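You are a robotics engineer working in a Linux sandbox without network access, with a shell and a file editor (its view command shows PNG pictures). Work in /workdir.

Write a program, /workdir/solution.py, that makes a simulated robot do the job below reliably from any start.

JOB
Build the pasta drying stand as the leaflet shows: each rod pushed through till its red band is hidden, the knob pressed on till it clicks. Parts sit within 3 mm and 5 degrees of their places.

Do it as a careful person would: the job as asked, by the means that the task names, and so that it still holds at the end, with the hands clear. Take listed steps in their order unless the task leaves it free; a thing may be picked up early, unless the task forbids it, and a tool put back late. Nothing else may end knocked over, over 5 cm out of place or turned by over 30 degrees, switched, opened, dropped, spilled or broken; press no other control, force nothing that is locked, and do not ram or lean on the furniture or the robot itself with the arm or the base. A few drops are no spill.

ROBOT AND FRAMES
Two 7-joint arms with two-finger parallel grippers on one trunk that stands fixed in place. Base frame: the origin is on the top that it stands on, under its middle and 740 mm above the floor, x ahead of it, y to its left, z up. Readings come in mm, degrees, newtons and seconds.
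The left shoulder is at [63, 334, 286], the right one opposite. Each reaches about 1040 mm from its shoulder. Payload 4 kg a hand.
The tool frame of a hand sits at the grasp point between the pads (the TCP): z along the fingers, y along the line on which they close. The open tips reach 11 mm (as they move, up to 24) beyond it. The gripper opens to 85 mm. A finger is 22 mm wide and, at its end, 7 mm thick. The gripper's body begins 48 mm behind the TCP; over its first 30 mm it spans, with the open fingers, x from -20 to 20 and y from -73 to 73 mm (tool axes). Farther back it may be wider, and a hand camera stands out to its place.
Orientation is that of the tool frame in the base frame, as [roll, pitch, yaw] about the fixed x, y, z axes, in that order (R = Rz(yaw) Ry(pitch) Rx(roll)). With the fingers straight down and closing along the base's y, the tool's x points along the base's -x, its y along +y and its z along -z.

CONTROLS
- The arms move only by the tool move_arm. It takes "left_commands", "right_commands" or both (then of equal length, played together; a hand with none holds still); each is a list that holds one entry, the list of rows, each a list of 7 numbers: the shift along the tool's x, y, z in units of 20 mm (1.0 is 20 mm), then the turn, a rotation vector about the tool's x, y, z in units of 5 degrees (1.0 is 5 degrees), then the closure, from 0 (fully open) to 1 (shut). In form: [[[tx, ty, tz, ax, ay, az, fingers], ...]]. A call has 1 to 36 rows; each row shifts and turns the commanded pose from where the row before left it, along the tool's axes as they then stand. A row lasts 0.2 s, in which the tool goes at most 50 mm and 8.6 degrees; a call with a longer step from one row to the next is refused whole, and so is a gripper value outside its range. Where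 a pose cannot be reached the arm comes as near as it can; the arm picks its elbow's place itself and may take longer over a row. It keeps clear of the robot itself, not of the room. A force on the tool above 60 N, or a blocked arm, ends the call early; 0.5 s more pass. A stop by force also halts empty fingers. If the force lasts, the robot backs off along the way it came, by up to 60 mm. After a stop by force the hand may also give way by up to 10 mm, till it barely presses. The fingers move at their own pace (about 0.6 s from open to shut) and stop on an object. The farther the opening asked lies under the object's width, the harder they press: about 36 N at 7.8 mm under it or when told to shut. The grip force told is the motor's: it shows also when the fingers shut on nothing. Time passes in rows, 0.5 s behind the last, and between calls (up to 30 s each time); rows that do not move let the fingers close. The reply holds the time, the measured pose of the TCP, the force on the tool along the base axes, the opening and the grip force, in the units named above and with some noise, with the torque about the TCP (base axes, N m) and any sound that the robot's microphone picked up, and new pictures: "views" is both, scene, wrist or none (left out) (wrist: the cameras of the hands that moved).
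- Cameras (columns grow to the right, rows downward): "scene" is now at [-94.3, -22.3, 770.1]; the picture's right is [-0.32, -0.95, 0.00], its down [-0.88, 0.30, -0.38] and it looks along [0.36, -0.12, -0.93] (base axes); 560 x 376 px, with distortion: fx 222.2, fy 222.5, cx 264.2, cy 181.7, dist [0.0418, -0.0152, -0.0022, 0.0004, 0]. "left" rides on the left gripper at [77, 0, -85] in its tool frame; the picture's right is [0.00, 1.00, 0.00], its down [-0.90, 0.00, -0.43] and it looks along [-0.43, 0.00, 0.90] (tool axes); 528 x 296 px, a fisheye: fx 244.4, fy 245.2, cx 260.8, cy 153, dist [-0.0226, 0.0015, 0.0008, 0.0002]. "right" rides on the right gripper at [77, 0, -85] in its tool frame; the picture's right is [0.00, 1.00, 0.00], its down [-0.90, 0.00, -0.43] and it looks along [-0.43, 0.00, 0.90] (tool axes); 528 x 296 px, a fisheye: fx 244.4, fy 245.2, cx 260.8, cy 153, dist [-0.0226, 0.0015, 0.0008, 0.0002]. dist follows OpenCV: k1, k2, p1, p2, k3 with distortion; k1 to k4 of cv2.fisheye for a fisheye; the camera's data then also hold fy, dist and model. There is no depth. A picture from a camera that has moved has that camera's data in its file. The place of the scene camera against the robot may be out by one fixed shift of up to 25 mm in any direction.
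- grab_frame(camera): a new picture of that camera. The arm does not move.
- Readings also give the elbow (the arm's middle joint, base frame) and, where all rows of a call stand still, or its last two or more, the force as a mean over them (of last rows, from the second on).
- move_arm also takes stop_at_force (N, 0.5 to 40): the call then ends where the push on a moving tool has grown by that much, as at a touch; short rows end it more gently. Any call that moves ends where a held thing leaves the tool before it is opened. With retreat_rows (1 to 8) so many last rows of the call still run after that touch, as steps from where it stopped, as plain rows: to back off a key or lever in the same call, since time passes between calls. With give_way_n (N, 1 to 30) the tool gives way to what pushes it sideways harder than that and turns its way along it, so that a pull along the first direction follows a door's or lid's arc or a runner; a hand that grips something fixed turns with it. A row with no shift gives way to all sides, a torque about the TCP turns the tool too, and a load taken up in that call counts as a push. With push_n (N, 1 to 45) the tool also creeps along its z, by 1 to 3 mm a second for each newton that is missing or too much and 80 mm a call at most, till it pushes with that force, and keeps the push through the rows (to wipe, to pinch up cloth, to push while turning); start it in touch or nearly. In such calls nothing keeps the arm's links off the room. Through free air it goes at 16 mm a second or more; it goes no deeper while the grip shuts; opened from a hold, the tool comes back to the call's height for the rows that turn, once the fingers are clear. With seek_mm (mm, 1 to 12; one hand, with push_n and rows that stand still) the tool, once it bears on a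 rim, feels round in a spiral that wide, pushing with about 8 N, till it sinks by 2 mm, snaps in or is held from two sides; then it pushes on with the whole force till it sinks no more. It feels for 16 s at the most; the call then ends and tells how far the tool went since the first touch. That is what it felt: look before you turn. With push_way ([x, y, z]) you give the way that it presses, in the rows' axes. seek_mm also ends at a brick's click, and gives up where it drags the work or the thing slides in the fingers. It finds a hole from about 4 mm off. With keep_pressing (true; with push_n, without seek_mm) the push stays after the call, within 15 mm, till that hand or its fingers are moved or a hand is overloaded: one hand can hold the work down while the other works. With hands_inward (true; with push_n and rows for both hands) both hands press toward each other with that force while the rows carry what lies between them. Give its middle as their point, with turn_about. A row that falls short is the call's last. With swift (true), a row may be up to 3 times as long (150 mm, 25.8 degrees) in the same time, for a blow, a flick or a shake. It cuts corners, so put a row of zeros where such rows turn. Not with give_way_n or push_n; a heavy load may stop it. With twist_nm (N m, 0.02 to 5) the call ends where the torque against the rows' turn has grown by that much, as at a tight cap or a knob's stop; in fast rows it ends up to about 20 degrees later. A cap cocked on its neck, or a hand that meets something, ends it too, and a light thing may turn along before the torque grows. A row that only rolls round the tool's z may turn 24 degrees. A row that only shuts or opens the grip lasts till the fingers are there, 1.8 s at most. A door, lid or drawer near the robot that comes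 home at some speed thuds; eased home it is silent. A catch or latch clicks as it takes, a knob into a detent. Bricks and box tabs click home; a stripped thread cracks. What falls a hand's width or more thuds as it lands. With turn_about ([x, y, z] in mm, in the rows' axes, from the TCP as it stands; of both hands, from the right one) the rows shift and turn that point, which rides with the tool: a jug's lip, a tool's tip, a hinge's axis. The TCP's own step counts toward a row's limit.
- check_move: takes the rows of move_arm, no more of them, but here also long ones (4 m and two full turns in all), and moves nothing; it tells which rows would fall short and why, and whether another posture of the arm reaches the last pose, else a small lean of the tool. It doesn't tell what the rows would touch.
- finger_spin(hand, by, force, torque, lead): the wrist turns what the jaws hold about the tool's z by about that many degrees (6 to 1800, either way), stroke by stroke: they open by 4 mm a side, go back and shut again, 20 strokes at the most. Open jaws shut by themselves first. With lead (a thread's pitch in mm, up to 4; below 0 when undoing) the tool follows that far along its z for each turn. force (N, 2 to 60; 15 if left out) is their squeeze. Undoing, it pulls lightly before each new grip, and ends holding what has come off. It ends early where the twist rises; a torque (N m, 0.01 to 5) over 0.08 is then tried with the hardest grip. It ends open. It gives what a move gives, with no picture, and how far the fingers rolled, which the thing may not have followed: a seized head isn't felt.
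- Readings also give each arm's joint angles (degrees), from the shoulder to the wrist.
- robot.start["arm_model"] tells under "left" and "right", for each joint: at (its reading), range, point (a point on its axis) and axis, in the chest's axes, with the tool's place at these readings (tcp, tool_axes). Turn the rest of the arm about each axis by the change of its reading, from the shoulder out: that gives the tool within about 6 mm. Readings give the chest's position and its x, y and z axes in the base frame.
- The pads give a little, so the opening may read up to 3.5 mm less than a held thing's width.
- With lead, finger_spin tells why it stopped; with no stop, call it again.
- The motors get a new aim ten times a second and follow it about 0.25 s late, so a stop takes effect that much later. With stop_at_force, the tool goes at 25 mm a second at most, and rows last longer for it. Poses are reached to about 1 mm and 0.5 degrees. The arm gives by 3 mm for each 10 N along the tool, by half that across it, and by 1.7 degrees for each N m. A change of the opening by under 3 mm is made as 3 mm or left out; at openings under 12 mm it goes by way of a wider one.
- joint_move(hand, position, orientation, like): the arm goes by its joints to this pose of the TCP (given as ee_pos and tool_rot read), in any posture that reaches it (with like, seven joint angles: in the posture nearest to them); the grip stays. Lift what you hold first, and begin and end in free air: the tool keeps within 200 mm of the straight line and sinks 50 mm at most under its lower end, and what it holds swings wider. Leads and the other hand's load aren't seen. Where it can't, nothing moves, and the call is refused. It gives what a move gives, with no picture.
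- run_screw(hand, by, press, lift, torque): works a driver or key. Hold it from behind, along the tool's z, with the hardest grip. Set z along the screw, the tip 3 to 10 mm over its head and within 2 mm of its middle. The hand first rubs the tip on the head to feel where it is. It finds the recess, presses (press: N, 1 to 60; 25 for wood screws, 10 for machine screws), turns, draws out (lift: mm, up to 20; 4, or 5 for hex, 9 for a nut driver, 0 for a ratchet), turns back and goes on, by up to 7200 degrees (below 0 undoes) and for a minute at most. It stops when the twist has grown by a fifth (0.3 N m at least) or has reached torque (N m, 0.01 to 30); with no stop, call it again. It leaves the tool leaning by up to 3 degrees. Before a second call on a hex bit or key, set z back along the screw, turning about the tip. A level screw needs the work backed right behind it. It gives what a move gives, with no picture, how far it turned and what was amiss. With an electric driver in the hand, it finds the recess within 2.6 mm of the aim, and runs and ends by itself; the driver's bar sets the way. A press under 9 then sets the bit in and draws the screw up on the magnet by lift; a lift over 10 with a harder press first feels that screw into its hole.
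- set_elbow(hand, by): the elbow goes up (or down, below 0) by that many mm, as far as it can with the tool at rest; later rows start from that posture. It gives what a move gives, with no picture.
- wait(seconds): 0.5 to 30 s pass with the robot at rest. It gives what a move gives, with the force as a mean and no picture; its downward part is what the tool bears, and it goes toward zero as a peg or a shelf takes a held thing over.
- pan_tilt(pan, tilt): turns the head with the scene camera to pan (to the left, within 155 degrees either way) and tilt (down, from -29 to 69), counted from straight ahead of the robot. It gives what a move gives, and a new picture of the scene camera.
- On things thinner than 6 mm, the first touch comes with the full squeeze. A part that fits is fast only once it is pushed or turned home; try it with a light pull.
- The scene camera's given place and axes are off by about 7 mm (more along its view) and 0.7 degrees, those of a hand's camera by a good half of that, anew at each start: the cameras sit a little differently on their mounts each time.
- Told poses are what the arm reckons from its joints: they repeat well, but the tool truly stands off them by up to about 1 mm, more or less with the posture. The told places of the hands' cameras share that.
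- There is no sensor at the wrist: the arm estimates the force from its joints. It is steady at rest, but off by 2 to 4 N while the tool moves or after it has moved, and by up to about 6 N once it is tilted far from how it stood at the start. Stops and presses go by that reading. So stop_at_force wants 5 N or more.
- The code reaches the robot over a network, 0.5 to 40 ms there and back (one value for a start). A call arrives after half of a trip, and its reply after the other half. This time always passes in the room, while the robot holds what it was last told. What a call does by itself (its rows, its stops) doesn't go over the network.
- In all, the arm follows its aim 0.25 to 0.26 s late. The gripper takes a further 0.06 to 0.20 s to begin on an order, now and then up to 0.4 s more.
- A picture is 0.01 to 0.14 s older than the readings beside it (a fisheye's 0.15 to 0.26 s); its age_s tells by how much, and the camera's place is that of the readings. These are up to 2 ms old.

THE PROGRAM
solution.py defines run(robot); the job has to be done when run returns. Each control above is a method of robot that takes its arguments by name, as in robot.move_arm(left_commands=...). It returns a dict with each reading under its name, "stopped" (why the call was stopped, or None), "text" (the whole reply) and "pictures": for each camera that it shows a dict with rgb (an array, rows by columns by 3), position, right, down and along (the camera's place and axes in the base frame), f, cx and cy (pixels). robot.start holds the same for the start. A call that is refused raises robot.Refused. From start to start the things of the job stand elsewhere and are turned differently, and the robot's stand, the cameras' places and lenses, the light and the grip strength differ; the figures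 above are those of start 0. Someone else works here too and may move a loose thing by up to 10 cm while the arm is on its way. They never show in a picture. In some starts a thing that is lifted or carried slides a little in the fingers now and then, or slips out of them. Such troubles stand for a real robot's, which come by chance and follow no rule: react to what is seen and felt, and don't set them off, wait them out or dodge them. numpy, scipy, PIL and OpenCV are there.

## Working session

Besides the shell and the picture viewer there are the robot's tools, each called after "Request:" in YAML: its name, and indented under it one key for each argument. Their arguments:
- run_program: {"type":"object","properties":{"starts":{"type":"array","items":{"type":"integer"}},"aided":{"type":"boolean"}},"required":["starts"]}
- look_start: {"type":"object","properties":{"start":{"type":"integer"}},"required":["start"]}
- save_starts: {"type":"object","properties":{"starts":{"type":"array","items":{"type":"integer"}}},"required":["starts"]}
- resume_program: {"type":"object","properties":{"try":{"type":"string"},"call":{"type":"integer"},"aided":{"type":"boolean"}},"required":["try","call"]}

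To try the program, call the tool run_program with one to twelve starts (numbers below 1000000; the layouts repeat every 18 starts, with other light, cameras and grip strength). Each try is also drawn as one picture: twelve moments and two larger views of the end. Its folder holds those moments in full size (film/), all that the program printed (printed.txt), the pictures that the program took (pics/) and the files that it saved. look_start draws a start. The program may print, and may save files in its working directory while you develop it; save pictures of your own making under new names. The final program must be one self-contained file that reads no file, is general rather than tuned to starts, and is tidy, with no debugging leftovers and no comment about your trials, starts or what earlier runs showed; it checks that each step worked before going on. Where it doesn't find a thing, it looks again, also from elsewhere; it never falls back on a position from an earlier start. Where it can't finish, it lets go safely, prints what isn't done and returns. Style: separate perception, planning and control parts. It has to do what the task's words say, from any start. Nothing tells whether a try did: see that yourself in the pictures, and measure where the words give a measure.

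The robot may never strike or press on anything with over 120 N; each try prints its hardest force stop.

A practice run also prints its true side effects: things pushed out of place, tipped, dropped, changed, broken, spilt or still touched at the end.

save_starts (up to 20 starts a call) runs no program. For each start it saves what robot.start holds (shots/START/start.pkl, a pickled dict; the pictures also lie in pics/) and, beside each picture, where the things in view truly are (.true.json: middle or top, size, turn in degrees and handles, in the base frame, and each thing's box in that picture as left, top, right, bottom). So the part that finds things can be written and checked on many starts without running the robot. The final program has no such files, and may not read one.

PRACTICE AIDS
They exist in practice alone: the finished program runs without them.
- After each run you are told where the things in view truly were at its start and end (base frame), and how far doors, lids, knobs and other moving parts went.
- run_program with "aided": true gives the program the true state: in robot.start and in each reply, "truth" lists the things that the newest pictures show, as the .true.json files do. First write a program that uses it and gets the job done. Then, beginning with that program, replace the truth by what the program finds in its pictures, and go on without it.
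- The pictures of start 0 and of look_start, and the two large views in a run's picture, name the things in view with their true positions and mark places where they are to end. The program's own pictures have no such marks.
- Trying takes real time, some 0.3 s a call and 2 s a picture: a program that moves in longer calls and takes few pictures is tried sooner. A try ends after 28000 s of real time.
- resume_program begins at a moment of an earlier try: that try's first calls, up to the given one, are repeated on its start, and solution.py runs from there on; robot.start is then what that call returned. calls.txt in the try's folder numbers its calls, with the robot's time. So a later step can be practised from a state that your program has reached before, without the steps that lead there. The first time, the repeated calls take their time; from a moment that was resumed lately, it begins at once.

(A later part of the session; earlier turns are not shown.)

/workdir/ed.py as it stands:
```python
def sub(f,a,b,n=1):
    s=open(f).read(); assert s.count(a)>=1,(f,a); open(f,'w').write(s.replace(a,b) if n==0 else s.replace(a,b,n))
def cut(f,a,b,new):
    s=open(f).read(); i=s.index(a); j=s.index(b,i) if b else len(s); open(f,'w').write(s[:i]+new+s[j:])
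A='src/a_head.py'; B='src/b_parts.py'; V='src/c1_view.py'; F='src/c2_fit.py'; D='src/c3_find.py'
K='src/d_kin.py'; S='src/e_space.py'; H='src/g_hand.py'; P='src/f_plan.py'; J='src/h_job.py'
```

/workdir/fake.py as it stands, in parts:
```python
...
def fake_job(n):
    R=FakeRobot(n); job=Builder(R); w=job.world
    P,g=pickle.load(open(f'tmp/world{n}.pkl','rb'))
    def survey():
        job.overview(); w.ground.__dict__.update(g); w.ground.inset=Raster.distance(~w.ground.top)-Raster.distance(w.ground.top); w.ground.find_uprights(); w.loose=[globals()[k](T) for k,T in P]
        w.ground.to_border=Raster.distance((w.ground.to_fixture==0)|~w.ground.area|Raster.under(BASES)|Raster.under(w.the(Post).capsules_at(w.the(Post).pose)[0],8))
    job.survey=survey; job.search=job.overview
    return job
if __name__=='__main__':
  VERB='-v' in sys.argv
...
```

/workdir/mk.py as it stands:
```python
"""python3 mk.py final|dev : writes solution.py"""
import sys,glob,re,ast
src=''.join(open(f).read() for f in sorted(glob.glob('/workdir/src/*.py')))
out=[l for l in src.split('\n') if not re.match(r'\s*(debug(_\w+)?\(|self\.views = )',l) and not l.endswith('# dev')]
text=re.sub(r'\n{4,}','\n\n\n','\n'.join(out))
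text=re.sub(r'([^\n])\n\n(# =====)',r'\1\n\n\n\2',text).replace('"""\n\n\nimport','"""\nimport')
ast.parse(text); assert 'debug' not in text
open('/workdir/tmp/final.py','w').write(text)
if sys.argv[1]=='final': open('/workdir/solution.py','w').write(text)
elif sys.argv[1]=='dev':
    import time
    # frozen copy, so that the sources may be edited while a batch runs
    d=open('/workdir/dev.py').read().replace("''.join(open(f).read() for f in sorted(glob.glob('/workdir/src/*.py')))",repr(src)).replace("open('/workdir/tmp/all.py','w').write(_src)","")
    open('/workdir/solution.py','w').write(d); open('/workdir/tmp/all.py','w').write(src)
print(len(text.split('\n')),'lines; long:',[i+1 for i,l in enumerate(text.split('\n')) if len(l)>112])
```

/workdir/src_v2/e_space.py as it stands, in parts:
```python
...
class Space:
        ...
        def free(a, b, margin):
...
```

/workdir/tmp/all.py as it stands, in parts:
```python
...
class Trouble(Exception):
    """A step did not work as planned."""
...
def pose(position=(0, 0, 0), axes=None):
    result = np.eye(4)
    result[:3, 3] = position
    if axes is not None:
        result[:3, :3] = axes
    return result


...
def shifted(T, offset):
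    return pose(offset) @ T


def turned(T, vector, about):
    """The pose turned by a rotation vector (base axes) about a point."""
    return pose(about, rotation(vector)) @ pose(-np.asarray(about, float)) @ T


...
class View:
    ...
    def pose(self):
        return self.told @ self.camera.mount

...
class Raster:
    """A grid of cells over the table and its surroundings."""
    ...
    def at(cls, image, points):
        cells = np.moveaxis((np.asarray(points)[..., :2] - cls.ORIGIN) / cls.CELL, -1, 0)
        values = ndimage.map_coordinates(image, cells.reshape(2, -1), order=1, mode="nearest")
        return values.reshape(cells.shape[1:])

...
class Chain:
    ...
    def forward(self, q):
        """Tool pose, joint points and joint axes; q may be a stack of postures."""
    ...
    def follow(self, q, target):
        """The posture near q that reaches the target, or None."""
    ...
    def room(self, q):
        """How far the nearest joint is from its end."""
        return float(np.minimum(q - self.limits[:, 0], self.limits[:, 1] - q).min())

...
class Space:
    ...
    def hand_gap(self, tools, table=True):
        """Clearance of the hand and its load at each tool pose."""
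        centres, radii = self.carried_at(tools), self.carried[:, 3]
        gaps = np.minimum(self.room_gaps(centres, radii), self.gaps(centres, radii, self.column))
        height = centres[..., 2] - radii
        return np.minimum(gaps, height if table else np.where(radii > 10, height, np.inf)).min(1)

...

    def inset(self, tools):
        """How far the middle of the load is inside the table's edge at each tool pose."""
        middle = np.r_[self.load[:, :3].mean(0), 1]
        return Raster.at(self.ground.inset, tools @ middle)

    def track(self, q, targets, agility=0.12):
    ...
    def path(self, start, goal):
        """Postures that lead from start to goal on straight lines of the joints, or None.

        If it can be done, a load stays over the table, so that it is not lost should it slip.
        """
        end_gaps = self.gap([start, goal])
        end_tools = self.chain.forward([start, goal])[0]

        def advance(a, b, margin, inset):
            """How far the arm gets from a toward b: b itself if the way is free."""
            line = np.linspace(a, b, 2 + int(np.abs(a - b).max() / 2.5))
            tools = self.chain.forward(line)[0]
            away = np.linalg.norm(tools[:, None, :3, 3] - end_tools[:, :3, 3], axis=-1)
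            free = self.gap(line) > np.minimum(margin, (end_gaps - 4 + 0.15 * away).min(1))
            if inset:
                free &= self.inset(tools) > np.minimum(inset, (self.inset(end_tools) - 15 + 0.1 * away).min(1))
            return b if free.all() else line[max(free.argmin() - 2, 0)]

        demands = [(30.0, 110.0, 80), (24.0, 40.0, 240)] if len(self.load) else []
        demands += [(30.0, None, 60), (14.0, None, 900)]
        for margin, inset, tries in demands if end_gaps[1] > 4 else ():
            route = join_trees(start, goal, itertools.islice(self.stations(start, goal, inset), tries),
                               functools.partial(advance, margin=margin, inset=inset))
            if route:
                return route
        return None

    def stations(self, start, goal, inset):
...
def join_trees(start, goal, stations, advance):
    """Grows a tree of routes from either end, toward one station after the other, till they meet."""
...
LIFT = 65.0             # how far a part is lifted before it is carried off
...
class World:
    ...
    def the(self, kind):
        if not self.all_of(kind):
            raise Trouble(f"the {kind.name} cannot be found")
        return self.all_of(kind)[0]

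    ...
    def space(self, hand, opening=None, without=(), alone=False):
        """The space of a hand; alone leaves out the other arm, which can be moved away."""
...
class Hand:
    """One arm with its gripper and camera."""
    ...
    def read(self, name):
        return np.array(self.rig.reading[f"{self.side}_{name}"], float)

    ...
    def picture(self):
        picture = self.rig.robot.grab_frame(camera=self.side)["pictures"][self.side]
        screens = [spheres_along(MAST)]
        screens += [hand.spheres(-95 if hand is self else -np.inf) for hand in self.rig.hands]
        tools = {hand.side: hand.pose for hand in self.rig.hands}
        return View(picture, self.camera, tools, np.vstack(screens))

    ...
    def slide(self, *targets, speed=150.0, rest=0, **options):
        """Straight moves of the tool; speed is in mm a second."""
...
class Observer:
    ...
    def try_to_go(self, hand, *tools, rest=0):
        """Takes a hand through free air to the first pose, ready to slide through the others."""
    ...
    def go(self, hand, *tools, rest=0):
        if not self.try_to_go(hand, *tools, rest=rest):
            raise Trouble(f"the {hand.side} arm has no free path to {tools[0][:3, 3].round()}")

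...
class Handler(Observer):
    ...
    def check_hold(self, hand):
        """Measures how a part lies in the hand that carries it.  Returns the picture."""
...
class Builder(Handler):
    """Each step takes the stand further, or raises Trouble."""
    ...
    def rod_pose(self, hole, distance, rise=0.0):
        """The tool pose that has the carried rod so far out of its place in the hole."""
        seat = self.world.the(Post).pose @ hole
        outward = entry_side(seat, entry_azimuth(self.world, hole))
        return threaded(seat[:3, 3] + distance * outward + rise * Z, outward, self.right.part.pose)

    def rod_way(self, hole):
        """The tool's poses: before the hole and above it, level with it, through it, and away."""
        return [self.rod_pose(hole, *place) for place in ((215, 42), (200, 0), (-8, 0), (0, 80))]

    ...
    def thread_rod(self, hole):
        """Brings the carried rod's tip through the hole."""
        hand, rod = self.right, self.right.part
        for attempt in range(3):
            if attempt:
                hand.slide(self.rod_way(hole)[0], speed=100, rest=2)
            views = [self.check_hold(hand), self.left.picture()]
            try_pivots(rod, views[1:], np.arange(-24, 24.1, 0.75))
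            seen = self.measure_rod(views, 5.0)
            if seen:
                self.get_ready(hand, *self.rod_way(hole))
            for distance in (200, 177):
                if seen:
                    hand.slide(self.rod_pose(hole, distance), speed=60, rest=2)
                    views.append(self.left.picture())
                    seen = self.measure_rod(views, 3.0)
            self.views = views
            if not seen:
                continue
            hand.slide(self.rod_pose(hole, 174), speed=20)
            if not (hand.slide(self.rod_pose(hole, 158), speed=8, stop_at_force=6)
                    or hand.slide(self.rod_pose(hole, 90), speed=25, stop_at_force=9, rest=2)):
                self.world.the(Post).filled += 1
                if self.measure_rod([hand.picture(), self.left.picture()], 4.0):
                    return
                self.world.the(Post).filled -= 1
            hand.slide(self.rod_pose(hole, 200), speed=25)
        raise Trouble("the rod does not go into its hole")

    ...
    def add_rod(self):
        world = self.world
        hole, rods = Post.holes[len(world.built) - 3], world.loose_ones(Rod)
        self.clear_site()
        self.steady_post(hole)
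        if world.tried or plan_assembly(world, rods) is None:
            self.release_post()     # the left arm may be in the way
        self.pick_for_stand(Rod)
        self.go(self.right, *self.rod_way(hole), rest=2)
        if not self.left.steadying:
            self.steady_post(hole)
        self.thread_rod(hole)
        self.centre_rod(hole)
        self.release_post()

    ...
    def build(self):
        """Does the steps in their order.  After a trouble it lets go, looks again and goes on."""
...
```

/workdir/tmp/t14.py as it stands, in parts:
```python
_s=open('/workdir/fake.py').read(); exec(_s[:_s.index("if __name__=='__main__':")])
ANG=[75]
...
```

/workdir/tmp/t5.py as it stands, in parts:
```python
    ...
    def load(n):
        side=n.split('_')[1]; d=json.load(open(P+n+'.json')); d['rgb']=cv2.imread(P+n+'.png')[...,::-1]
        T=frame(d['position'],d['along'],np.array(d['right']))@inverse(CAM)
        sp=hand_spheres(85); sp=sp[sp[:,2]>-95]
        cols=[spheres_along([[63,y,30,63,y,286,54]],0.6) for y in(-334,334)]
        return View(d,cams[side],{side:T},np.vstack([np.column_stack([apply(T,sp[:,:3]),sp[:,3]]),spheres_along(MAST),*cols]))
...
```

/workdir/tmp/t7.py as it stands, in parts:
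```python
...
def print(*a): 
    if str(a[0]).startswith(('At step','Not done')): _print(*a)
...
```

View /workdir/tmp/m.png

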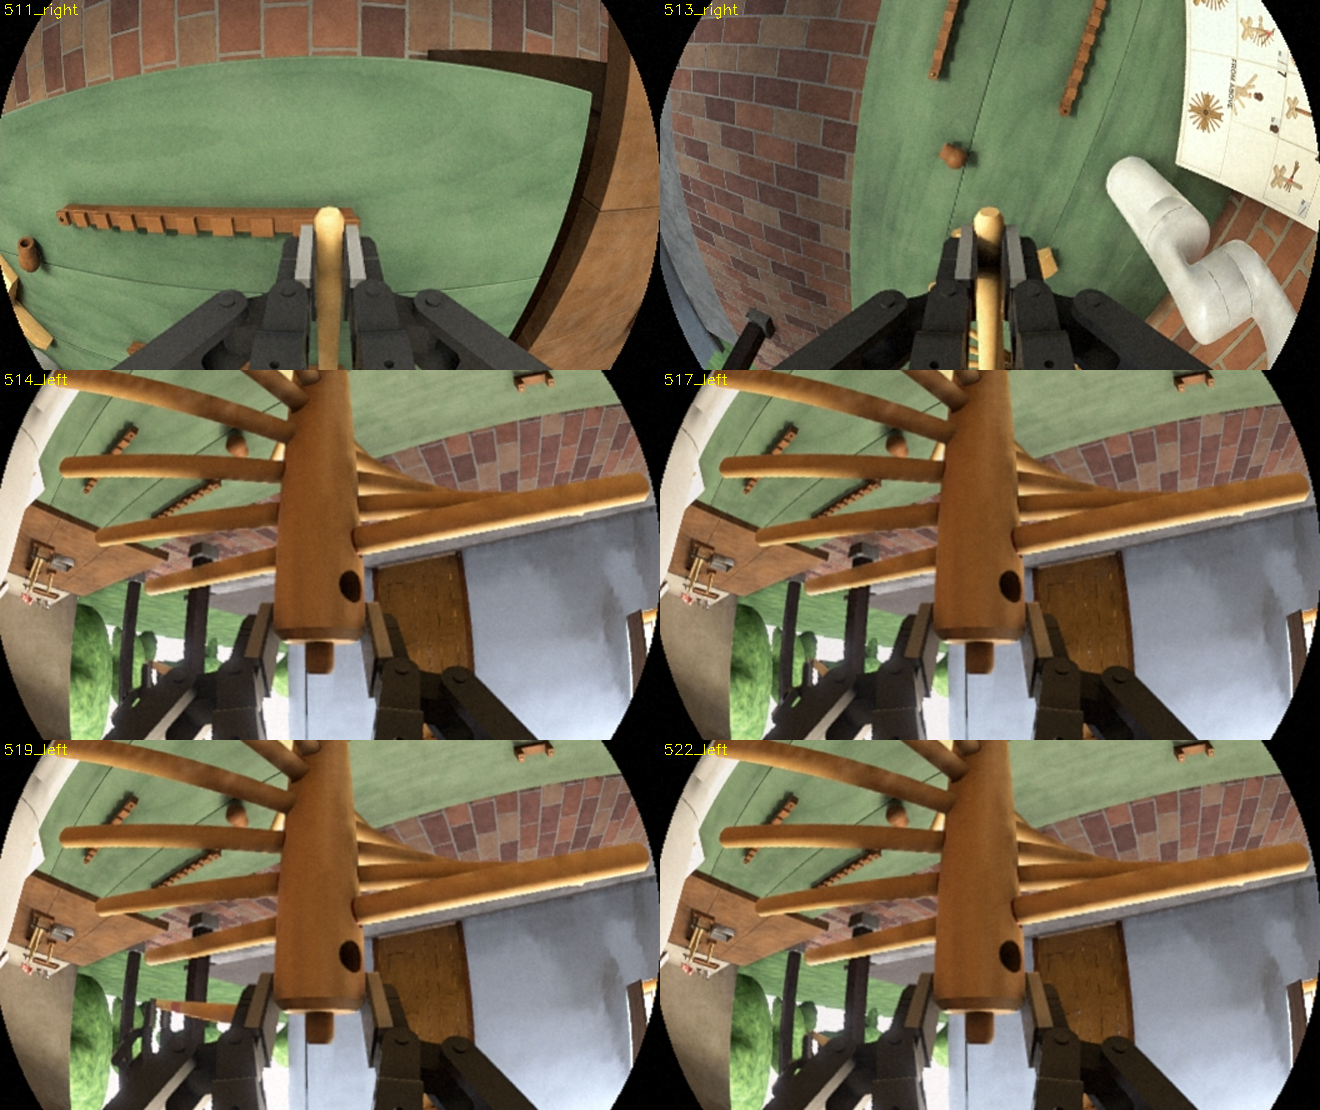

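```bash
cd /workdir && sed -n 214,240p runs/062_start368/log.txt | cut -c1-150; sed -n 286,304p runs/062_start368/log.txt | cut -c1-150; sed -n 229,244p runs/062_start374/log.txt | cut -c1-150
```

```text
check rod [-0.1   0.69  0.29] 66/66 7/7 10/10
  lengthwise rod 0.0 25.98 25.98
 hold [-0.15  1.12  0.82 -0.22 -1.87  0.05] 17/20 7/7 11.5 1.38
  lengthwise rod -27.0 18.81 -18.2
 hold [ 0.21  1.3  -0.87 -0.21 -1.12 -0.25] 5/19 0/7 11.9 0.05
 hold [-11.16   0.08  -2.27  -0.95   7.78  -2.04] 8/22 7/7 11.9 0.89
 hold [-27.1    1.32  -2.32  -0.19  -1.01  -0.32] 5/13 6/7 11.9 0.86
pivot 20.25 46.14
 rod [ 1.16 -0.75  1.33  0.03 -0.44 -0.05] 37/110 14/23 0/16 | 60/76 38/42
  lengthwise rod -33.0 24.48 6.67
 hold [-0.44 -0.1  -0.5  -0.44  0.72 -0.23] 15/44 11/14 0/6 11.9 0.75
 hold [-3.05 -0.15  3.51  1.36 -0.85  0.72] 14/67 11/14 0/10 11.9 0.39
pivot 12.0 47.71
 rod [-2.18 -0.43  5.27 -1.01 -1.7  -0.36] 41/108 10/19 0/13 | 94/112 10/30 64/70
  lengthwise rod 69.0 27.02 7.15
 hold [ 2.44 -3.34 -2.03  0.56  0.99 -0.07] 16/54 3/7 0/10 11.9 0.29
 hold [10.13 -1.35 -7.8   2.7   1.02  0.77] 27/74 8/14 0/10 11.9 0.36
pivot 9.0 61.9
 rod [-5.03 -0.17  9.68  1.09  0.38  0.25] 111/153 19/23 10/20 | 113/130 9/30 43/58
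 rod [-0.61  0.01  1.49  0.02 -0.13  0.01] 146/235 21/30 19/30 | 145/179 8/30 81/100
 rod [ 0.7   0.11  0.54  0.26 -0.25  0.07] 173/315 24/28 23/40 | 185/232 9/30 120/142
 rod [ 0.57 -0.05 -2.42  0.21  0.51  0.04] 57/113 9/15 10/20 | 113/142 7/30 46/56
 peep 6.16 -5.21 [ 1.5  0.7 -1.5]
  settle 0.34
 sliver 0.82
 band 1.48
== step 10 done at 814.7 cpu 100
steady 0.03 [ 325.31 -167.06  337.01] 126.17 -0.64
  swing left [ -9.  14. -59.  94.  46.  54.  80.] None
  swing left [ -3.  12. -82. 113.  64.  30. 112.] None
 post [-0.03 -0.22  0.13] [0.   0.01 0.11] 35/49 14/14
 post [0.83 1.03 0.59] [-0.35  0.32  0.2 ] 32/45 14/14
  lengthwise rod 0.0 28.57 28.57
 hold [ 1.3  -0.54  0.41  0.13  0.08  0.09] 17/32 7/7 11.5 1.15
pivot 2.25 31.93
 rod [-0.26 -0.9   1.19  0.24 -0.28  0.35] 42/94 7/7 6/10 | 37/54 14/14
 rod [-0.06 -0.14  0.74  0.03 -2.11 -0.08] 69/165 7/7 15/20 | 67/98 28/28
 rod [-0.58 -0.03  0.54  0.01 -0.37 -0.13] 184/232 7/8 26/30 | 104/140 42/42
 rod [ 0.86 -0.25 -0.71  0.04  0.29  0.93] 59/86 13/15 10/10 | 31/50
 peep 8.31 -6.76 [ 1.2  1.4 -0.5]
  settle -0.24
 sliver 2.22
 peep 7.79 -6.37 [-0.5  1.3 -0.5]
  settle -0.76
  settle -0.04
 sliver 1.62
 post [-0.13  2.01  0.81] [-0.17  0.27  1.15] 29/50 14/14
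take rod right [ 111. -761.   11.] 33.29 36 767.2
check rod [-1.71 -1.6  -1.49] 69/71 7/7 10/10
  lengthwise rod 3.0 29.04 29.04
 hold [ 0.73  1.25  1.73 -0.23  0.77  0.27] 22/27 7/7 12.1 1.36
  lengthwise rod 0.0 26.85 26.85
 hold [ 2.78 -0.61 -3.66  0.17 -2.97 -0.24] 14/26 7/7 12.1 1.16
pivot -13.5 27.77
 rod [ 0.38 -0.35 -0.98  0.39  1.32 -0.37] 24/68 9/9 0/10 | 33/49 14/14
  lengthwise rod 0.0 14.12 14.12
 hold [-0.45 -0.69  0.51 -0.51 -0.68  0.63] 7/21 7/7 12.1 1.03
pivot 15.75 62.92
 rod [-2.21 -0.44  4.81  0.07 -0.9   0.19] 76/101 7/10 10/10 | 38/58 0/8 14/14
 rod [-0.36 -0.11  0.89  0.03 -0.29 -0.18] 150/179 9/12 19/20 | 70/106 0/8 28/28
 rod [-0.27 -0.08  0.11  0.02 -0.07 -0.06] 224/254 8/11 29/30 | 102/154 0/8 42/42
 rod [-0.1  -0.87  0.88  0.19 -0.21  0.17] 73/90 13/14 10/10 | 36/64 0/4
```

```bash
cd /workdir && cat > tmp/e1.py <<'EOF'
from ed import *
sub(J, '''        hand, rod = self.right, self.right.part
        for attempt in range(3):
            if attempt:
                hand.slide(self.rod_way(hole)[0], speed=100, rest=2)
            views = [self.check_hold(hand), self.left.picture()]
''', '''        hand, rod = self.right, self.right.part
        fingers = self.left.pose[2, 3] - (self.world.the(Post).pose @ hole)[2, 3]
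        for _ in range(3):
            # Any higher, the left hand's fingers would hide the rod from their camera.
            hand.slide(self.rod_pose(hole, 215, fingers - 22), speed=100, rest=2)
            views = [self.check_hold(hand), self.left.picture()]
''')
sub(J, '''        self.go(self.right, *self.rod_way(hole), rest=2)
''', '''        self.go(self.right, *self.rod_way(hole))
''')
EOF
PYTHONPATH=. python3 tmp/e1.py && python3 mk.py dev && export OMP_NUM_THREADS=1 && (python3 fake.py 3 > tmp/a.txt 2>&1 & python3 fake.py 14 > tmp/b.txt 2>&1; wait); tail -qn2 tmp/a.txt tmp/b.txt
```

```text
2849 lines; long: []
The stand is built.
  time 672 calls 344 pics 150 swings 9 cpu 39
The stand is built.
  time 752 calls 366 pics 158 swings 9 cpu 50
```

Request:
run_program:
  starts: [363,374,368,360,362,370,371]
  aided: false

```text
start 363: the program ran to its end; ended at 851 s after 527 calls; force stops 0; side effects: none; picture: runs/063_start363/film.png
truly, at the start (base frame, mm): lower foot bar middle [222.0, -181.0, 15.0], turned -70.0 degrees; upper foot bar middle [270.0, 72.0, 15.0], turned -7.0 degrees; drilled post middle [319.0, 162.0, 27.0], turned 90.0 degrees; drying rod middle [325.0, -657.0, 18.0], turned 180.0 degrees; drying rod middle [325.0, -627.0, 18.0], turned 180.0 degrees; drying rod middle [325.0, -598.0, 18.0], turned 180.0 degrees; drying rod middle [325.0, -569.0, 18.0], turned 180.0 degrees; drying rod middle [325.0, -541.0, 18.0], turned 180.0 degrees; drying rod middle [325.0, -512.0, 18.0], turned 180.0 degrees; drying rod middle [325.0, -483.0, 18.0], turned 180.0 degrees; drying rod middle [325.0, -454.0, 18.0], turned 180.0 degrees; drying rod middle [325.0, -425.0, 18.0], turned 180.0 degrees; acorn knob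 middle [367.0, -294.0, 17.0], turned -21.0 degrees
truly, at the end (base frame, mm): lower foot bar middle [240.0, -60.0, 15.0], turned -50.0 degrees; upper foot bar middle [241.0, -60.0, 15.0], turned 40.0 degrees; drilled post middle [241.0, -60.0, 174.0], turned -52.0 degrees; drying rod middle [240.0, -60.0, 311.0], turned 107.0 degrees; drying rod middle [241.0, -59.0, 291.0], turned 89.0 degrees; drying rod middle [241.0, -59.0, 271.0], turned 68.0 degrees; drying rod middle [241.0, -60.0, 251.0], turned 48.0 degrees; drying rod middle [240.0, -60.0, 231.0], turned 28.0 degrees; drying rod middle [241.0, -60.0, 211.0], turned 8.0 degrees; drying rod middle [241.0, -60.0, 191.0], turned -12.0 degrees; drying rod middle [241.0, -60.0, 171.0], turned -32.0 degrees; drying rod middle [240.0, -59.0, 151.0], turned -51.0 degrees; acorn knob middle [241.0, -60.0, 353.0], turned -56.0 degrees; brood frame middle [235.0, 711.0, 65.0], turned 90.0 degrees
The stand is built.

start 374: the program ran to its end; ended at 1040 s after 607 calls; force stops 0; side effects: none; picture: runs/063_start374/film.png
truly, at the start (base frame, mm): lower foot bar middle [182.0, -241.0, 15.0], turned 107.0 degrees; upper foot bar middle [273.0, 92.0, 15.0], turned 4.0 degrees; drilled post middle [219.0, 162.0, 27.0], turned 90.0 degrees; drying rod middle [108.0, -761.0, 6.0], turned -177.0 degrees; drying rod middle [225.0, -627.0, 18.0], turned 180.0 degrees; drying rod middle [225.0, -598.0, 18.0], turned 180.0 degrees; drying rod middle [225.0, -569.0, 18.0], turned 180.0 degrees; drying rod middle [225.0, -541.0, 18.0], turned 180.0 degrees; drying rod middle [225.0, -512.0, 18.0], turned 180.0 degrees; drying rod middle [338.0, -193.0, 6.0], turned 106.0 degrees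; drying rod middle [225.0, -454.0, 18.0], turned 180.0 degrees; drying rod middle [225.0, -425.0, 18.0], turned 180.0 degrees; acorn knob middle [94.0, -44.0, 17.0], turned -131.0 degrees
truly, at the end (base frame, mm): lower foot bar middle [273.0, -159.0, 15.0], turned 106.0 degrees; upper foot bar middle [273.0, -159.0, 15.0], turned 16.0 degrees; drilled post middle [273.0, -159.0, 174.0], turned -75.0 degrees; drying rod middle [274.0, -157.0, 311.0], turned 85.0 degrees; drying rod middle [274.0, -158.0, 291.0], turned 65.0 degrees; drying rod middle [274.0, -159.0, 271.0], turned 45.0 degrees; drying rod middle [273.0, -160.0, 251.0], turned 25.0 degrees; drying rod middle [274.0, -159.0, 231.0], turned 6.0 degrees; drying rod middle [273.0, -158.0, 211.0], turned -15.0 degrees; drying rod middle [272.0, -159.0, 171.0], turned 125.0 degrees; drying rod middle [273.0, -159.0, 191.0], turned -35.0 degrees; drying rod middle [272.0, -159.0, 151.0], turned -74.0 degrees; acorn knob middle [273.0, -159.0, 353.0], turned 20.0 degrees; brood frame middle [135.0, 711.0, 65.0], turned 90.0 degrees
At step 2: the fingers met something at the upper foot bar.
At step 4: the rod did not come along.
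LOST rod [315.5  20.1  89.6]
The stand is built.

start 368: the program ran to its end; ended at 1011 s after 608 calls; force stops 0; side effects: none; picture: runs/063_start368/film.png
truly, at the start (base frame, mm): lower foot bar middle [165.0, -232.0, 15.0], turned -1.0 degrees; upper foot bar middle [236.0, -2.0, 15.0], turned 134.0 degrees; drilled post middle [269.0, 162.0, 27.0], turned 90.0 degrees; drying rod middle [275.0, -657.0, 18.0], turned 180.0 degrees; drying rod middle [275.0, -627.0, 18.0], turned 180.0 degrees; drying rod middle [260.0, -754.0, 6.0], turned -153.0 degrees; drying rod middle [275.0, -569.0, 18.0], turned 180.0 degrees; drying rod middle [275.0, -541.0, 18.0], turned 180.0 degrees; drying rod middle [275.0, -512.0, 18.0], turned 180.0 degrees; drying rod middle [275.0, -483.0, 18.0], turned 180.0 degrees; drying rod middle [275.0, -454.0, 18.0], turned 180.0 degrees; drying rod middle [293.0, -356.0, 6.0], turned 3.0 degrees; acorn knob middle [360.0, -150.0, 17.0], turned 90.0 degrees
truly, at the end (base frame, mm): lower foot bar middle [326.0, -172.0, 15.0], turned -81.0 degrees; upper foot bar middle [326.0, -172.0, 15.0], turned -171.0 degrees; drilled post middle [326.0, -172.0, 174.0], turned -83.0 degrees; drying rod middle [326.0, -171.0, 291.0], turned 57.0 degrees; drying rod middle [327.0, -172.0, 271.0], turned 37.0 degrees; drying rod middle [326.0, -171.0, 311.0], turned -103.0 degrees; drying rod middle [327.0, -172.0, 251.0], turned 18.0 degrees; drying rod middle [326.0, -171.0, 231.0], turned -2.0 degrees; drying rod middle [327.0, -172.0, 211.0], turned -23.0 degrees; drying rod middle [326.0, -172.0, 191.0], turned -42.0 degrees; drying rod middle [327.0, -172.0, 171.0], turned -62.0 degrees; drying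 rod middle [326.0, -172.0, 151.0], turned 98.0 degrees; acorn knob middle [326.0, -172.0, 353.0], turned 50.0 degrees
At step 1: the left arm was stopped on its way (stopped in row 5 (left hand): the held thing left the tool; the commanded pose is now the measured one).
LOST lower foot bar [ 357.1 -223.8   87.6]
The stand is built.

start 360: the program ran to its end; ended at 1133 s after 686 calls; force stops 0; side effects: none; picture: runs/063_start360/film.png
truly, at the start (base frame, mm): lower foot bar middle [212.0, -261.0, 15.0], turned 124.0 degrees; upper foot bar middle [192.0, -4.0, 15.0], turned -40.0 degrees; drilled post middle [319.0, 162.0, 27.0], turned 90.0 degrees; drying rod middle [325.0, -657.0, 18.0], turned 180.0 degrees; drying rod middle [246.0, -760.0, 6.0], turned 156.0 degrees; drying rod middle [325.0, -598.0, 18.0], turned 180.0 degrees; drying rod middle [325.0, -569.0, 18.0], turned 180.0 degrees; drying rod middle [325.0, -541.0, 18.0], turned 180.0 degrees; drying rod middle [325.0, -512.0, 18.0], turned 180.0 degrees; drying rod middle [325.0, -483.0, 18.0], turned 180.0 degrees; drying rod middle [325.0, -454.0, 18.0], turned 180.0 degrees; drying rod middle [423.0, -293.0, 6.0], turned -65.0 degrees; acorn knob middle [409.0, 70.0, 17.0], turned 48.0 degrees; leaflet middle [-71.0, -600.0, 133.0], turned 91.0 degrees
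truly, at the end (base frame, mm): lower foot bar middle [362.0, -138.0, 15.0], turned 102.0 degrees; upper foot bar middle [362.0, -138.0, 15.0], turned 12.0 degrees; drilled post middle [362.0, -138.0, 174.0], turned 103.0 degrees; drying rod middle [362.0, -138.0, 291.0], turned 64.0 degrees; drying rod middle [362.0, -137.0, 311.0], turned 84.0 degrees; drying rod middle [363.0, -138.0, 271.0], turned 44.0 degrees; drying rod middle [363.0, -139.0, 251.0], turned 24.0 degrees; drying rod middle [363.0, -138.0, 231.0], turned 4.0 degrees; drying rod middle [363.0, -138.0, 211.0], turned -15.0 degrees; drying rod middle [363.0, -139.0, 171.0], turned -55.0 degrees; drying rod middle [363.0, -139.0, 191.0], turned -35.0 degrees; drying rod middle [362.0, -140.0, 151.0], turned 104.0 degrees; acorn knob middle [362.0, -138.0, 353.0], turned 124.0 degrees; brood frame middle [235.0, 711.0, 65.0], turned 90.0 degrees
At step 5: the rod did not come along.
LOST rod [ 452.3 -454.8   99.4]
At step 12: the fingers missed the rod.
The stand is built.

start 362: the program ran to its end; ended at 2421 s after 1029 calls; force stops 0; side effects: ps rod on the floor; picture: runs/063_start362/film.png
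truly, at the start (base frame, mm): lower foot bar middle [248.0, -190.0, 15.0], turned 74.0 degrees; upper foot bar middle [216.0, 62.0, 15.0], turned 170.0 degrees; drilled post middle [319.0, 162.0, 27.0], turned 90.0 degrees; drying rod middle [325.0, -657.0, 18.0], turned 180.0 degrees; drying rod middle [325.0, -627.0, 18.0], turned 180.0 degrees; drying rod middle [325.0, -598.0, 18.0], turned 180.0 degrees; drying rod middle [325.0, -569.0, 18.0], turned 180.0 degrees; drying rod middle [325.0, -541.0, 18.0], turned 180.0 degrees; drying rod middle [325.0, -512.0, 18.0], turned 180.0 degrees; drying rod middle [325.0, -483.0, 18.0], turned 180.0 degrees; drying rod middle [325.0, -734.0, 6.0], turned -6.0 degrees; drying rod middle [440.0, -312.0, 6.0], turned 67.0 degrees; acorn knob middle [455.0, -64.0, 17.0], turned 45.0 degrees
truly, at the end (base frame, mm): lower foot bar middle [308.0, -89.0, 15.0], turned 139.0 degrees; upper foot bar middle [309.0, -89.0, 15.0], turned -131.0 degrees; drilled post middle [308.0, -89.0, 174.0], turned -43.0 degrees; drying rod middle [308.0, -90.0, 271.0], turned 77.0 degrees; drying rod middle [309.0, -89.0, 251.0], turned 58.0 degrees; drying rod middle [1096.0, -771.0, -734.0], turned -32.0 degrees; drying rod middle [309.0, -89.0, 231.0], turned 37.0 degrees; drying rod middle [308.0, -89.0, 211.0], turned 18.0 degrees; drying rod middle [308.0, -89.0, 191.0], turned -2.0 degrees; drying rod middle [308.0, -89.0, 171.0], turned -23.0 degrees; drying rod middle [308.0, -89.0, 291.0], turned -82.0 degrees; drying rod middle [308.0, -89.0, 151.0], turned 137.0 degrees; acorn knob middle [466.0, 248.0, 16.0], turned -11.0 degrees; brood frame middle [235.0, 711.0, 65.0], turned 90.0 degrees
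At step 6: the right arm was stopped on its way (stopped in row 11 (right hand): the held thing left the tool; the commanded pose is now the measured one).
LOST rod [ 443.6 -451.5  230.3]
At step 9: the right arm was stopped on its way (stopped in row 13 (right hand): the held thing left the tool; the commanded pose is now the measured one).
LOST rod [ 434.  -507.1  321.2]
At step 12: a rod is missing.
At step 12: a rod is missing.
At step 12: a rod is missing.
At step 12: a rod is missing.
At step 12: a rod is missing.
At step 12: a rod is missing.
At step 12: a rod is missing.
At step 12: a rod is missing.
At step 12: a rod is missing.
At step 12: a rod is missing.
At step 12: a rod is missing.
At step 12: a rod is missing.
At step 12: a rod is missing.
Not done: rod: 1 of 9 not fitted; knob: 1 of 1 not fitted; the rods were not all seen to be centred; the knob has not clicked.

start 370: the program ran to its end; ended at 2753 s after 1182 calls; force stops 0; side effects: ps rod on the floor; picture: runs/063_start370/film.png
truly, at the start (base frame, mm): lower foot bar middle [359.0, -249.0, 15.0], turned 102.0 degrees; upper foot bar middle [181.0, 78.0, 15.0], turned 180.0 degrees; drilled post middle [219.0, 162.0, 27.0], turned 90.0 degrees; drying rod middle [225.0, -657.0, 18.0], turned 180.0 degrees; drying rod middle [126.0, -745.0, 6.0], turned -19.0 degrees; drying rod middle [225.0, -598.0, 18.0], turned 180.0 degrees; drying rod middle [225.0, -569.0, 18.0], turned 180.0 degrees; drying rod middle [225.0, -541.0, 18.0], turned 180.0 degrees; drying rod middle [225.0, -512.0, 18.0], turned 180.0 degrees; drying rod middle [64.0, -168.0, 6.0], turned -34.0 degrees; drying rod middle [247.0, -239.0, 6.0], turned -88.0 degrees; drying rod middle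 [225.0, -425.0, 18.0], turned 180.0 degrees; acorn knob middle [317.0, -68.0, 17.0], turned -120.0 degrees
truly, at the end (base frame, mm): lower foot bar middle [277.0, -87.0, 15.0], turned 144.0 degrees; upper foot bar middle [277.0, -87.0, 15.0], turned 54.0 degrees; drilled post middle [277.0, -87.0, 174.0], turned -38.0 degrees; drying rod middle [276.0, -86.0, 271.0], turned 82.0 degrees; drying rod middle [276.0, -86.0, 291.0], turned -78.0 degrees; drying rod middle [278.0, -87.0, 251.0], turned 62.0 degrees; drying rod middle [891.0, -490.0, -734.0], turned 1.0 degrees; drying rod middle [277.0, -86.0, 211.0], turned 23.0 degrees; drying rod middle [277.0, -86.0, 191.0], turned 3.0 degrees; drying rod middle [277.0, -87.0, 151.0], turned -37.0 degrees; drying rod middle [277.0, -86.0, 231.0], turned 42.0 degrees; drying rod middle [278.0, -87.0, 171.0], turned -17.0 degrees; acorn knob middle [303.0, 253.0, 16.0], turned -176.0 degrees; brood frame middle [135.0, 711.0, 65.0], turned 90.0 degrees
At step 4: the rod is not where it was.
At step 4: the left arm was stopped on its way (it fell short).
At step 9: the rod did not come along.
LOST rod [ 352.5 -568.4   96.2]
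At step 10: the right arm was stopped on its way (stopped in row 11 (right hand): the held thing left the tool; the commanded pose is now the measured one).
LOST rod [ 370.  -446.2  327.2]
At step 12: a rod is missing.
At step 12: a rod is missing.
At step 12: a rod is missing.
At step 12: a rod is missing.
At step 12: a rod is missing.
At step 12: a rod is missing.
At step 12: a rod is missing.
At step 12: a rod is missing.
At step 12: a rod is missing.
At step 12: a rod is missing.
At step 12: a rod is missing.
At step 12: a rod is missing.
At step 12: a rod is missing.
Not done: rod: 1 of 9 not fitted; knob: 1 of 1 not fitted; the rods were not all seen to be centred; the knob has not clicked.

start 371: the program ran to its end; ended at 907 s after 542 calls; force stops 0; side effects: none; picture: runs/063_start371/film.png
truly, at the start (base frame, mm): lower foot bar middle [77.0, -161.0, 15.0], turned 31.0 degrees; upper foot bar middle [196.0, 37.0, 15.0], turned -4.0 degrees; drilled post middle [219.0, 162.0, 27.0], turned 90.0 degrees; drying rod middle [245.0, -739.0, 6.0], turned 167.0 degrees; drying rod middle [201.0, -657.0, 18.0], turned 0.0 degrees; drying rod middle [225.0, -598.0, 18.0], turned 180.0 degrees; drying rod middle [225.0, -569.0, 18.0], turned 180.0 degrees; drying rod middle [225.0, -541.0, 18.0], turned 180.0 degrees; drying rod middle [225.0, -512.0, 18.0], turned 180.0 degrees; drying rod middle [225.0, -483.0, 18.0], turned 180.0 degrees; drying rod middle [225.0, -454.0, 18.0], turned 180.0 degrees; drying rod middle [225.0, -425.0, 18.0], turned 180.0 degrees; acorn knob middle [239.0, -367.0, 17.0], turned -92.0 degrees
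truly, at the end (base frame, mm): lower foot bar middle [277.0, -96.0, 15.0], turned 122.0 degrees; upper foot bar middle [277.0, -96.0, 15.0], turned 32.0 degrees; drilled post middle [277.0, -96.0, 174.0], turned -60.0 degrees; drying rod middle [277.0, -95.0, 291.0], turned 80.0 degrees; drying rod middle [278.0, -95.0, 311.0], turned 100.0 degrees; drying rod middle [278.0, -96.0, 271.0], turned 60.0 degrees; drying rod middle [278.0, -96.0, 251.0], turned 40.0 degrees; drying rod middle [278.0, -95.0, 231.0], turned 21.0 degrees; drying rod middle [278.0, -96.0, 211.0], turned 1.0 degrees; drying rod middle [278.0, -95.0, 191.0], turned -20.0 degrees; drying rod middle [278.0, -96.0, 171.0], turned -39.0 degrees; drying rod middle [277.0, -95.0, 151.0], turned -59.0 degrees; acorn knob middle [277.0, -96.0, 353.0], turned -71.0 degrees; brood frame middle [135.0, 711.0, 65.0], turned 90.0 degrees
At step 1: the lower foot bar did not come along.
LOST lower foot bar [ 113.1 -137.2   90.7]
The stand is built.
```

```bash
cd /workdir && cp tmp/final_v9.py solution.py && cat > tmp/sh.sh <<'EOF'
for r in "$@"; do
grep -h -A1 "^pivot" runs/${r}_start*/log.txt | grep "^ rod " | awk '{for(i=1;i<=NF;i++) if($i ~ /^[0-9]+\/[0-9]+$/){split($i,a,"/"); printf "%.2f\n", a[1]/a[2]; break}}' | sort -n | awk -v r=$r '{v[NR]=$1} END{print r, "first looks", NR, v[1], v[2],v[3],v[4],v[5],v[6], "median", v[int(NR*0.5)]}'
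grep -h "^ rod " runs/${r}_start*/log.txt | awk '{for(i=1;i<=NF;i++) if($i ~ /^[0-9]+\/[0-9]+$/){split($i,a,"/"); printf "%.2f\n", a[1]/a[2]; break}}' | sort -n | awk -v r=$r '{v[NR]=$1} END{print r, "all looks", NR, v[1], v[2],v[3],v[4],v[5],v[6], "median", v[int(NR*0.5)]}'
done
EOF
bash tmp/sh.sh 061 062 063
```

```text
061 first looks 29 0.26 0.67 0.70 0.71 0.72 0.72 median 0.78
061 all looks 112 0.26 0.61 0.61 0.63 0.64 0.64 median 0.82
062 first looks 98 0.16 0.34 0.34 0.35 0.38 0.45 median 0.76
062 all looks 373 0.16 0.34 0.34 0.35 0.38 0.38 median 0.81
063 first looks 68 0.61 0.63 0.65 0.69 0.72 0.72 median 0.77
063 all looks 265 0.48 0.56 0.57 0.61 0.61 0.62 median 0.80
```

```bash
cd /workdir && cmp solution.py tmp/final_v9.py && echo "solution = v9"; grep -c "fingers - 22" src/h_job.py; for s in 362 370; do grep -E "^(LOST|found)" runs/063_start$s/log.txt | awk '/^LOST/{print; getline; n=gsub(/.rod./,"rod"); print "   next search found", n, "rods"}'; done; grep -n "def add_rod" -A16 src/h_job.py; grep -n "def rod_way" -A4 src/h_job.py
```

```text
solution = v9
1
LOST rod [ 443.6 -451.5  230.3]
   next search found 7 rods
LOST rod [ 434.  -507.1  321.2]
   next search found 3 rods
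LOST rod [ 352.5 -568.4   96.2]
   next search found 4 rods
LOST rod [ 370.  -446.2  327.2]
   next search found 2 rods
595:    def add_rod(self):
596-        world = self.world
597-        hole, rods = Post.holes[len(world.built) - 3], world.loose_ones(Rod)
598-        self.clear_site()
599-        self.steady_post(hole)
600-        if world.tried or plan_assembly(world, rods) is None:
601-            self.release_post()     # the left arm may be in the way
602-        self.pick_for_stand(Rod)
603-        self.go(self.right, *self.rod_way(hole))
604-        if not self.left.steadying:
605-            self.steady_post(hole)
606-        self.thread_rod(hole)
607-        self.centre_rod(hole)
608-        self.release_post()
609-
610-    def measure_rods(self, views):
611-        """Measures the rods of the stand.  Returns how far each is off centre, or NaN if it is unseen."""
510:    def rod_way(self, hole):
511-        """The tool's poses: before the hole and above it, level with it, through it, and away."""
512-        return [self.rod_pose(hole, *place) for place in ((215, 42), (200, 0), (-8, 0), (0, 80))]
513-
514-    def measure_rod(self, views, reach):
```

```bash
cd /workdir && cat > tmp/e1.py <<'EOF'
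from ed import *
sub(J, '''    def measure_rod(self, views, reach):
''', '''    def bring_rod(self, hole):
        """Carries the rod low, since from a height it would bounce off the table, and raises it before its hole."""
        hand, way = self.right, self.rod_way(hole)
        ascent = np.linspace(LIFT + 15 - (self.world.the(Post).pose @ hole)[2, 3], 27, 12)
        for distance in (270, 305, 360):
            shaft = [self.rod_pose(hole, distance, rise) for rise in ascent]
            if (self.world.space(hand).hand_gap(shaft).min() > 18
                    and self.try_to_go(hand, shaft[0], shaft[-1], *way[1:])):
                debug(" shaft", distance, shaft[0][:3, 3])
                if stopped := hand.slide(shaft[-1]):
                    raise Trouble(f"the rod could not be raised ({stopped})")
                return
        self.go(hand, *way)

    def measure_rod(self, views, reach):
''')
sub(J, '''        self.go(self.right, *self.rod_way(hole))
''', '''        self.bring_rod(hole)
''')
EOF
PYTHONPATH=. python3 tmp/e1.py && cat > tmp/t15.py <<'EOF'
_s=open('/workdir/fake.py').read(); exec(_s[:_s.index("if __name__=='__main__':")])
_tr=Hand.travel; LOG=[]; IN=[False]
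def travel(h,space,route,targets,rest=0):
    if IN[0] and h.part:
        line=np.vstack([np.linspace(a,b,12) for a,b in itertools.pairwise(route)]); T=h.chain.forward(line)[0]
        mid=T@np.r_[space.load[:,:3].mean(0),1]
        LOG.append(f'{mid[:,2].max():.0f}/{space.inset(T).min():.0f}/{len(route)-1}/{np.linalg.norm(np.diff(T[:,:3,3],axis=0),axis=1).sum():.0f}')
    return _tr(h,space,route,targets,rest)
Hand.travel=travel
_b=Builder.bring_rod
def bring(s,hole):
    IN[0]=True
    try: _b(s,hole)
    finally: IN[0]=False
Builder.bring_rod=bring
def debug(*a):
    if a[0]==' shaft' and a[1]!=270: LOG[-1]+=f'@{a[1]}'
Builder.true_rods=lambda s: setattr(s,'centred',True)
Builder.fit_knob=lambda s: (setattr(s,'clicked',True), s.world.built.append(s.world.the(Knob)))
for n in map(int,sys.argv[1:]):
    job=fake_job(n); t0=time.time(); LOG.clear(); job.build(); R=job.rig.robot
    print('L',n,' '.join(LOG),'| swings',R.swings,'cpu',round(time.time()-t0),flush=True)
EOF
export OMP_NUM_THREADS=1; (python3 tmp/t15.py 1 2 4 8 > tmp/a.txt 2>&1 & python3 tmp/t15.py 10 13 14 17 > tmp/b.txt 2>&1; wait); echo "height/inset/legs/length"; cat tmp/a.txt tmp/b.txt
```

```text
height/inset/legs/length
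L 1 80/63/1/450 83/71/1/115 83/80/1/93 84/90/1/72 84/100/1/55 256/110/2/364 201/120/1/338 80/131/1/159 111/123/2/280 | swings 15 cpu 46
L 2 80/94/1/269 83/125/1/17 84/136/1/41 85/147/1/70 85/159/1/99 85/170/1/128 84/182/1/159 84/193/1/192 80/143/1/281 | swings 4 cpu 36
L 4 144/13/2/211 314/39/3/538 84/50/1/102 85/61/1/105 213/72/1/392 85/83/1/130 85/94/1/183 80/106/1/317 80/81/1/354 | swings 9 cpu 54
L 8 80/122/1/254 85/134/1/151 85/146/1/131 85/158/1/117 86/169/1/112 86/181/1/117 86/193/1/135 85/204/1/163 80/124/1/252 | swings 18 cpu 29
L 10 204/30/3/985 144/40/2/204 208/51/1/376 85/62/1/104 80/73/1/156 315/84/2/502 86/96/1/121 85/107/1/177 80/119/1/323 | swings 11 cpu 66
L 13 80/26/1/219 83/36/1/160 83/46/1/136 83/56/1/111 84/66/1/86 83/77/1/58 241/88/2/333 314/99/3/524 175/110/1/319 | swings 4 cpu 28
L 14 306/62/4/1682 133/107/2/265 138/119/2/263 314/131/3/517 314/142/2/492 314/154/2/492 195/166/2/258 85/178/1/112 129/118/2/447 | swings 7 cpu 37
L 17 80/20/1/244 144/29/2/277 200/38/1/388 314/48/2/532 314/58/2/536 83/68/1/208 84/79/1/225 84/89/1/244 80/100/1/408 | swings 16 cpu 36
```

```bash
cd /workdir && cat > tmp/e1.py <<'EOF'
from ed import *
sub(S, '''    def inset(self, tools):
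        """How far the middle of the load is inside the table's edge at each tool pose."""
        middle = np.r_[self.load[:, :3].mean(0), 1]
        return Raster.at(self.ground.inset, tools @ middle)
''', '''    def middle(self, tools):
        """Where the middle of the load is at each tool pose."""
        return tools @ np.r_[self.load[:, :3].mean(0), 1]

    def inset(self, tools):
        """How far the middle of the load is inside the table's edge at each tool pose."""
        return Raster.at(self.ground.inset, self.middle(tools))
''')
sub(S, '''        If it can be done, a load stays over the table, so that it is not lost should it slip.
''', '''        If it can be done, a load stays low and over the table, so that it is not lost should it slip.
''')
sub(S, "        def advance(a, b, margin, inset):", "        def advance(a, b, margin, inset, low):")
sub(S, '''            return b if free.all()''', '''            if low:
                free &= self.middle(tools)[:, 2] < self.middle(end_tools)[:, 2].max() + 35
            return b if free.all()''')
sub(S, '''        demands = [(30.0, 110.0, 80), (24.0, 40.0, 240)] if len(self.load) else []
        demands += [(30.0, None, 60), (14.0, None, 900)]
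        for margin, inset, tries in demands if end_gaps[1] > 4 else ():
            route = join_trees(start, goal, itertools.islice(self.stations(start, goal, inset), tries),
                               functools.partial(advance, margin=margin, inset=inset))
            if route:
                return route
        return None
''', '''        demands = [(30.0, 110.0, True, 40), (22.0, 40.0, True, 120),
                   (30.0, 110.0, False, 80), (24.0, 40.0, False, 240)] if len(self.load) else []
        demands += [(30.0, None, False, 60), (14.0, None, False, 900)]
        for margin, inset, low, tries in demands if end_gaps[1] > 4 else ():
            stations = self.level_stations(start, goal) if low else self.stations(start, goal, inset)
            route = join_trees(start, goal, itertools.islice(stations, tries),
                               functools.partial(advance, margin=margin, inset=inset, low=low))
            if route:
                return route
        return None

    def level_stations(self, start, goal):
        """Yields postures beside the straight way, ever farther off but no higher."""
        yield goal
        chance = np.random.default_rng(0)
        for spread in np.linspace(0.4, 2, 200):
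            q = start + chance.random() * (goal - start)
            tool = self.chain.forward(q)[0]
            x, y, turn = spread * chance.normal(0, [60, 60, 25])
            q = self.chain.follow(q, shifted(turned(tool, turn * Z, tool[:3, 3]), x * X + y * Y))
            if q is not None and self.chain.room(q) > 3:
                yield q
''')
sub(J, '''        """Carries the rod low, since from a height it would bounce off the table, and raises it before its hole."""
''', '''        """Carries the rod low, where a slip does the least harm, and raises it only before its hole."""
''')
EOF
PYTHONPATH=. python3 tmp/e1.py && export OMP_NUM_THREADS=1; (python3 tmp/t15.py 1 4 13 > tmp/a.txt 2>&1 & python3 tmp/t15.py 10 14 17 > tmp/b.txt 2>&1; wait); echo "height/inset/legs/length"; cat tmp/a.txt tmp/b.txt
```

```text
height/inset/legs/length
L 1 80/63/1/450 83/71/1/115 83/80/1/93 84/90/1/72 84/100/1/55 84/110/2/96 201/120/1/338 80/131/1/159 80/123/2/210 | swings 21 cpu 73
L 4 84/14/2/144 207/39/1/376 84/50/1/102 85/61/1/105 213/72/1/392 85/83/1/130 85/94/1/183 80/106/1/317 80/81/1/354 | swings 17 cpu 64
L 13 80/26/1/219 83/36/1/160 83/46/1/136 83/56/1/111 84/66/1/86 83/77/1/58 84/88/2/84 84/99/2/107 175/110/1/319 | swings 4 cpu 40
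L 10 237/30/3/1026 84/40/2/105 84/51/1/101 211/62/1/381 80/73/1/156 85/84/1/102 86/96/1/121 85/107/1/177 80/119/1/323 | swings 12 cpu 94
L 14 80/42/3/673 84/107/3/221 85/119/3/168 84/131/2/132 85/142/2/133 84/154/2/143 85/166/2/121 85/178/1/112 80/118/2/262 | swings 13 cpu 50
L 17 80/20/1/244 84/29/3/178 84/38/2/185 84/48/2/172 84/58/2/210 211/68/1/436 84/79/1/223 84/89/1/241 80/100/1/412 | swings 18 cpu 56
```

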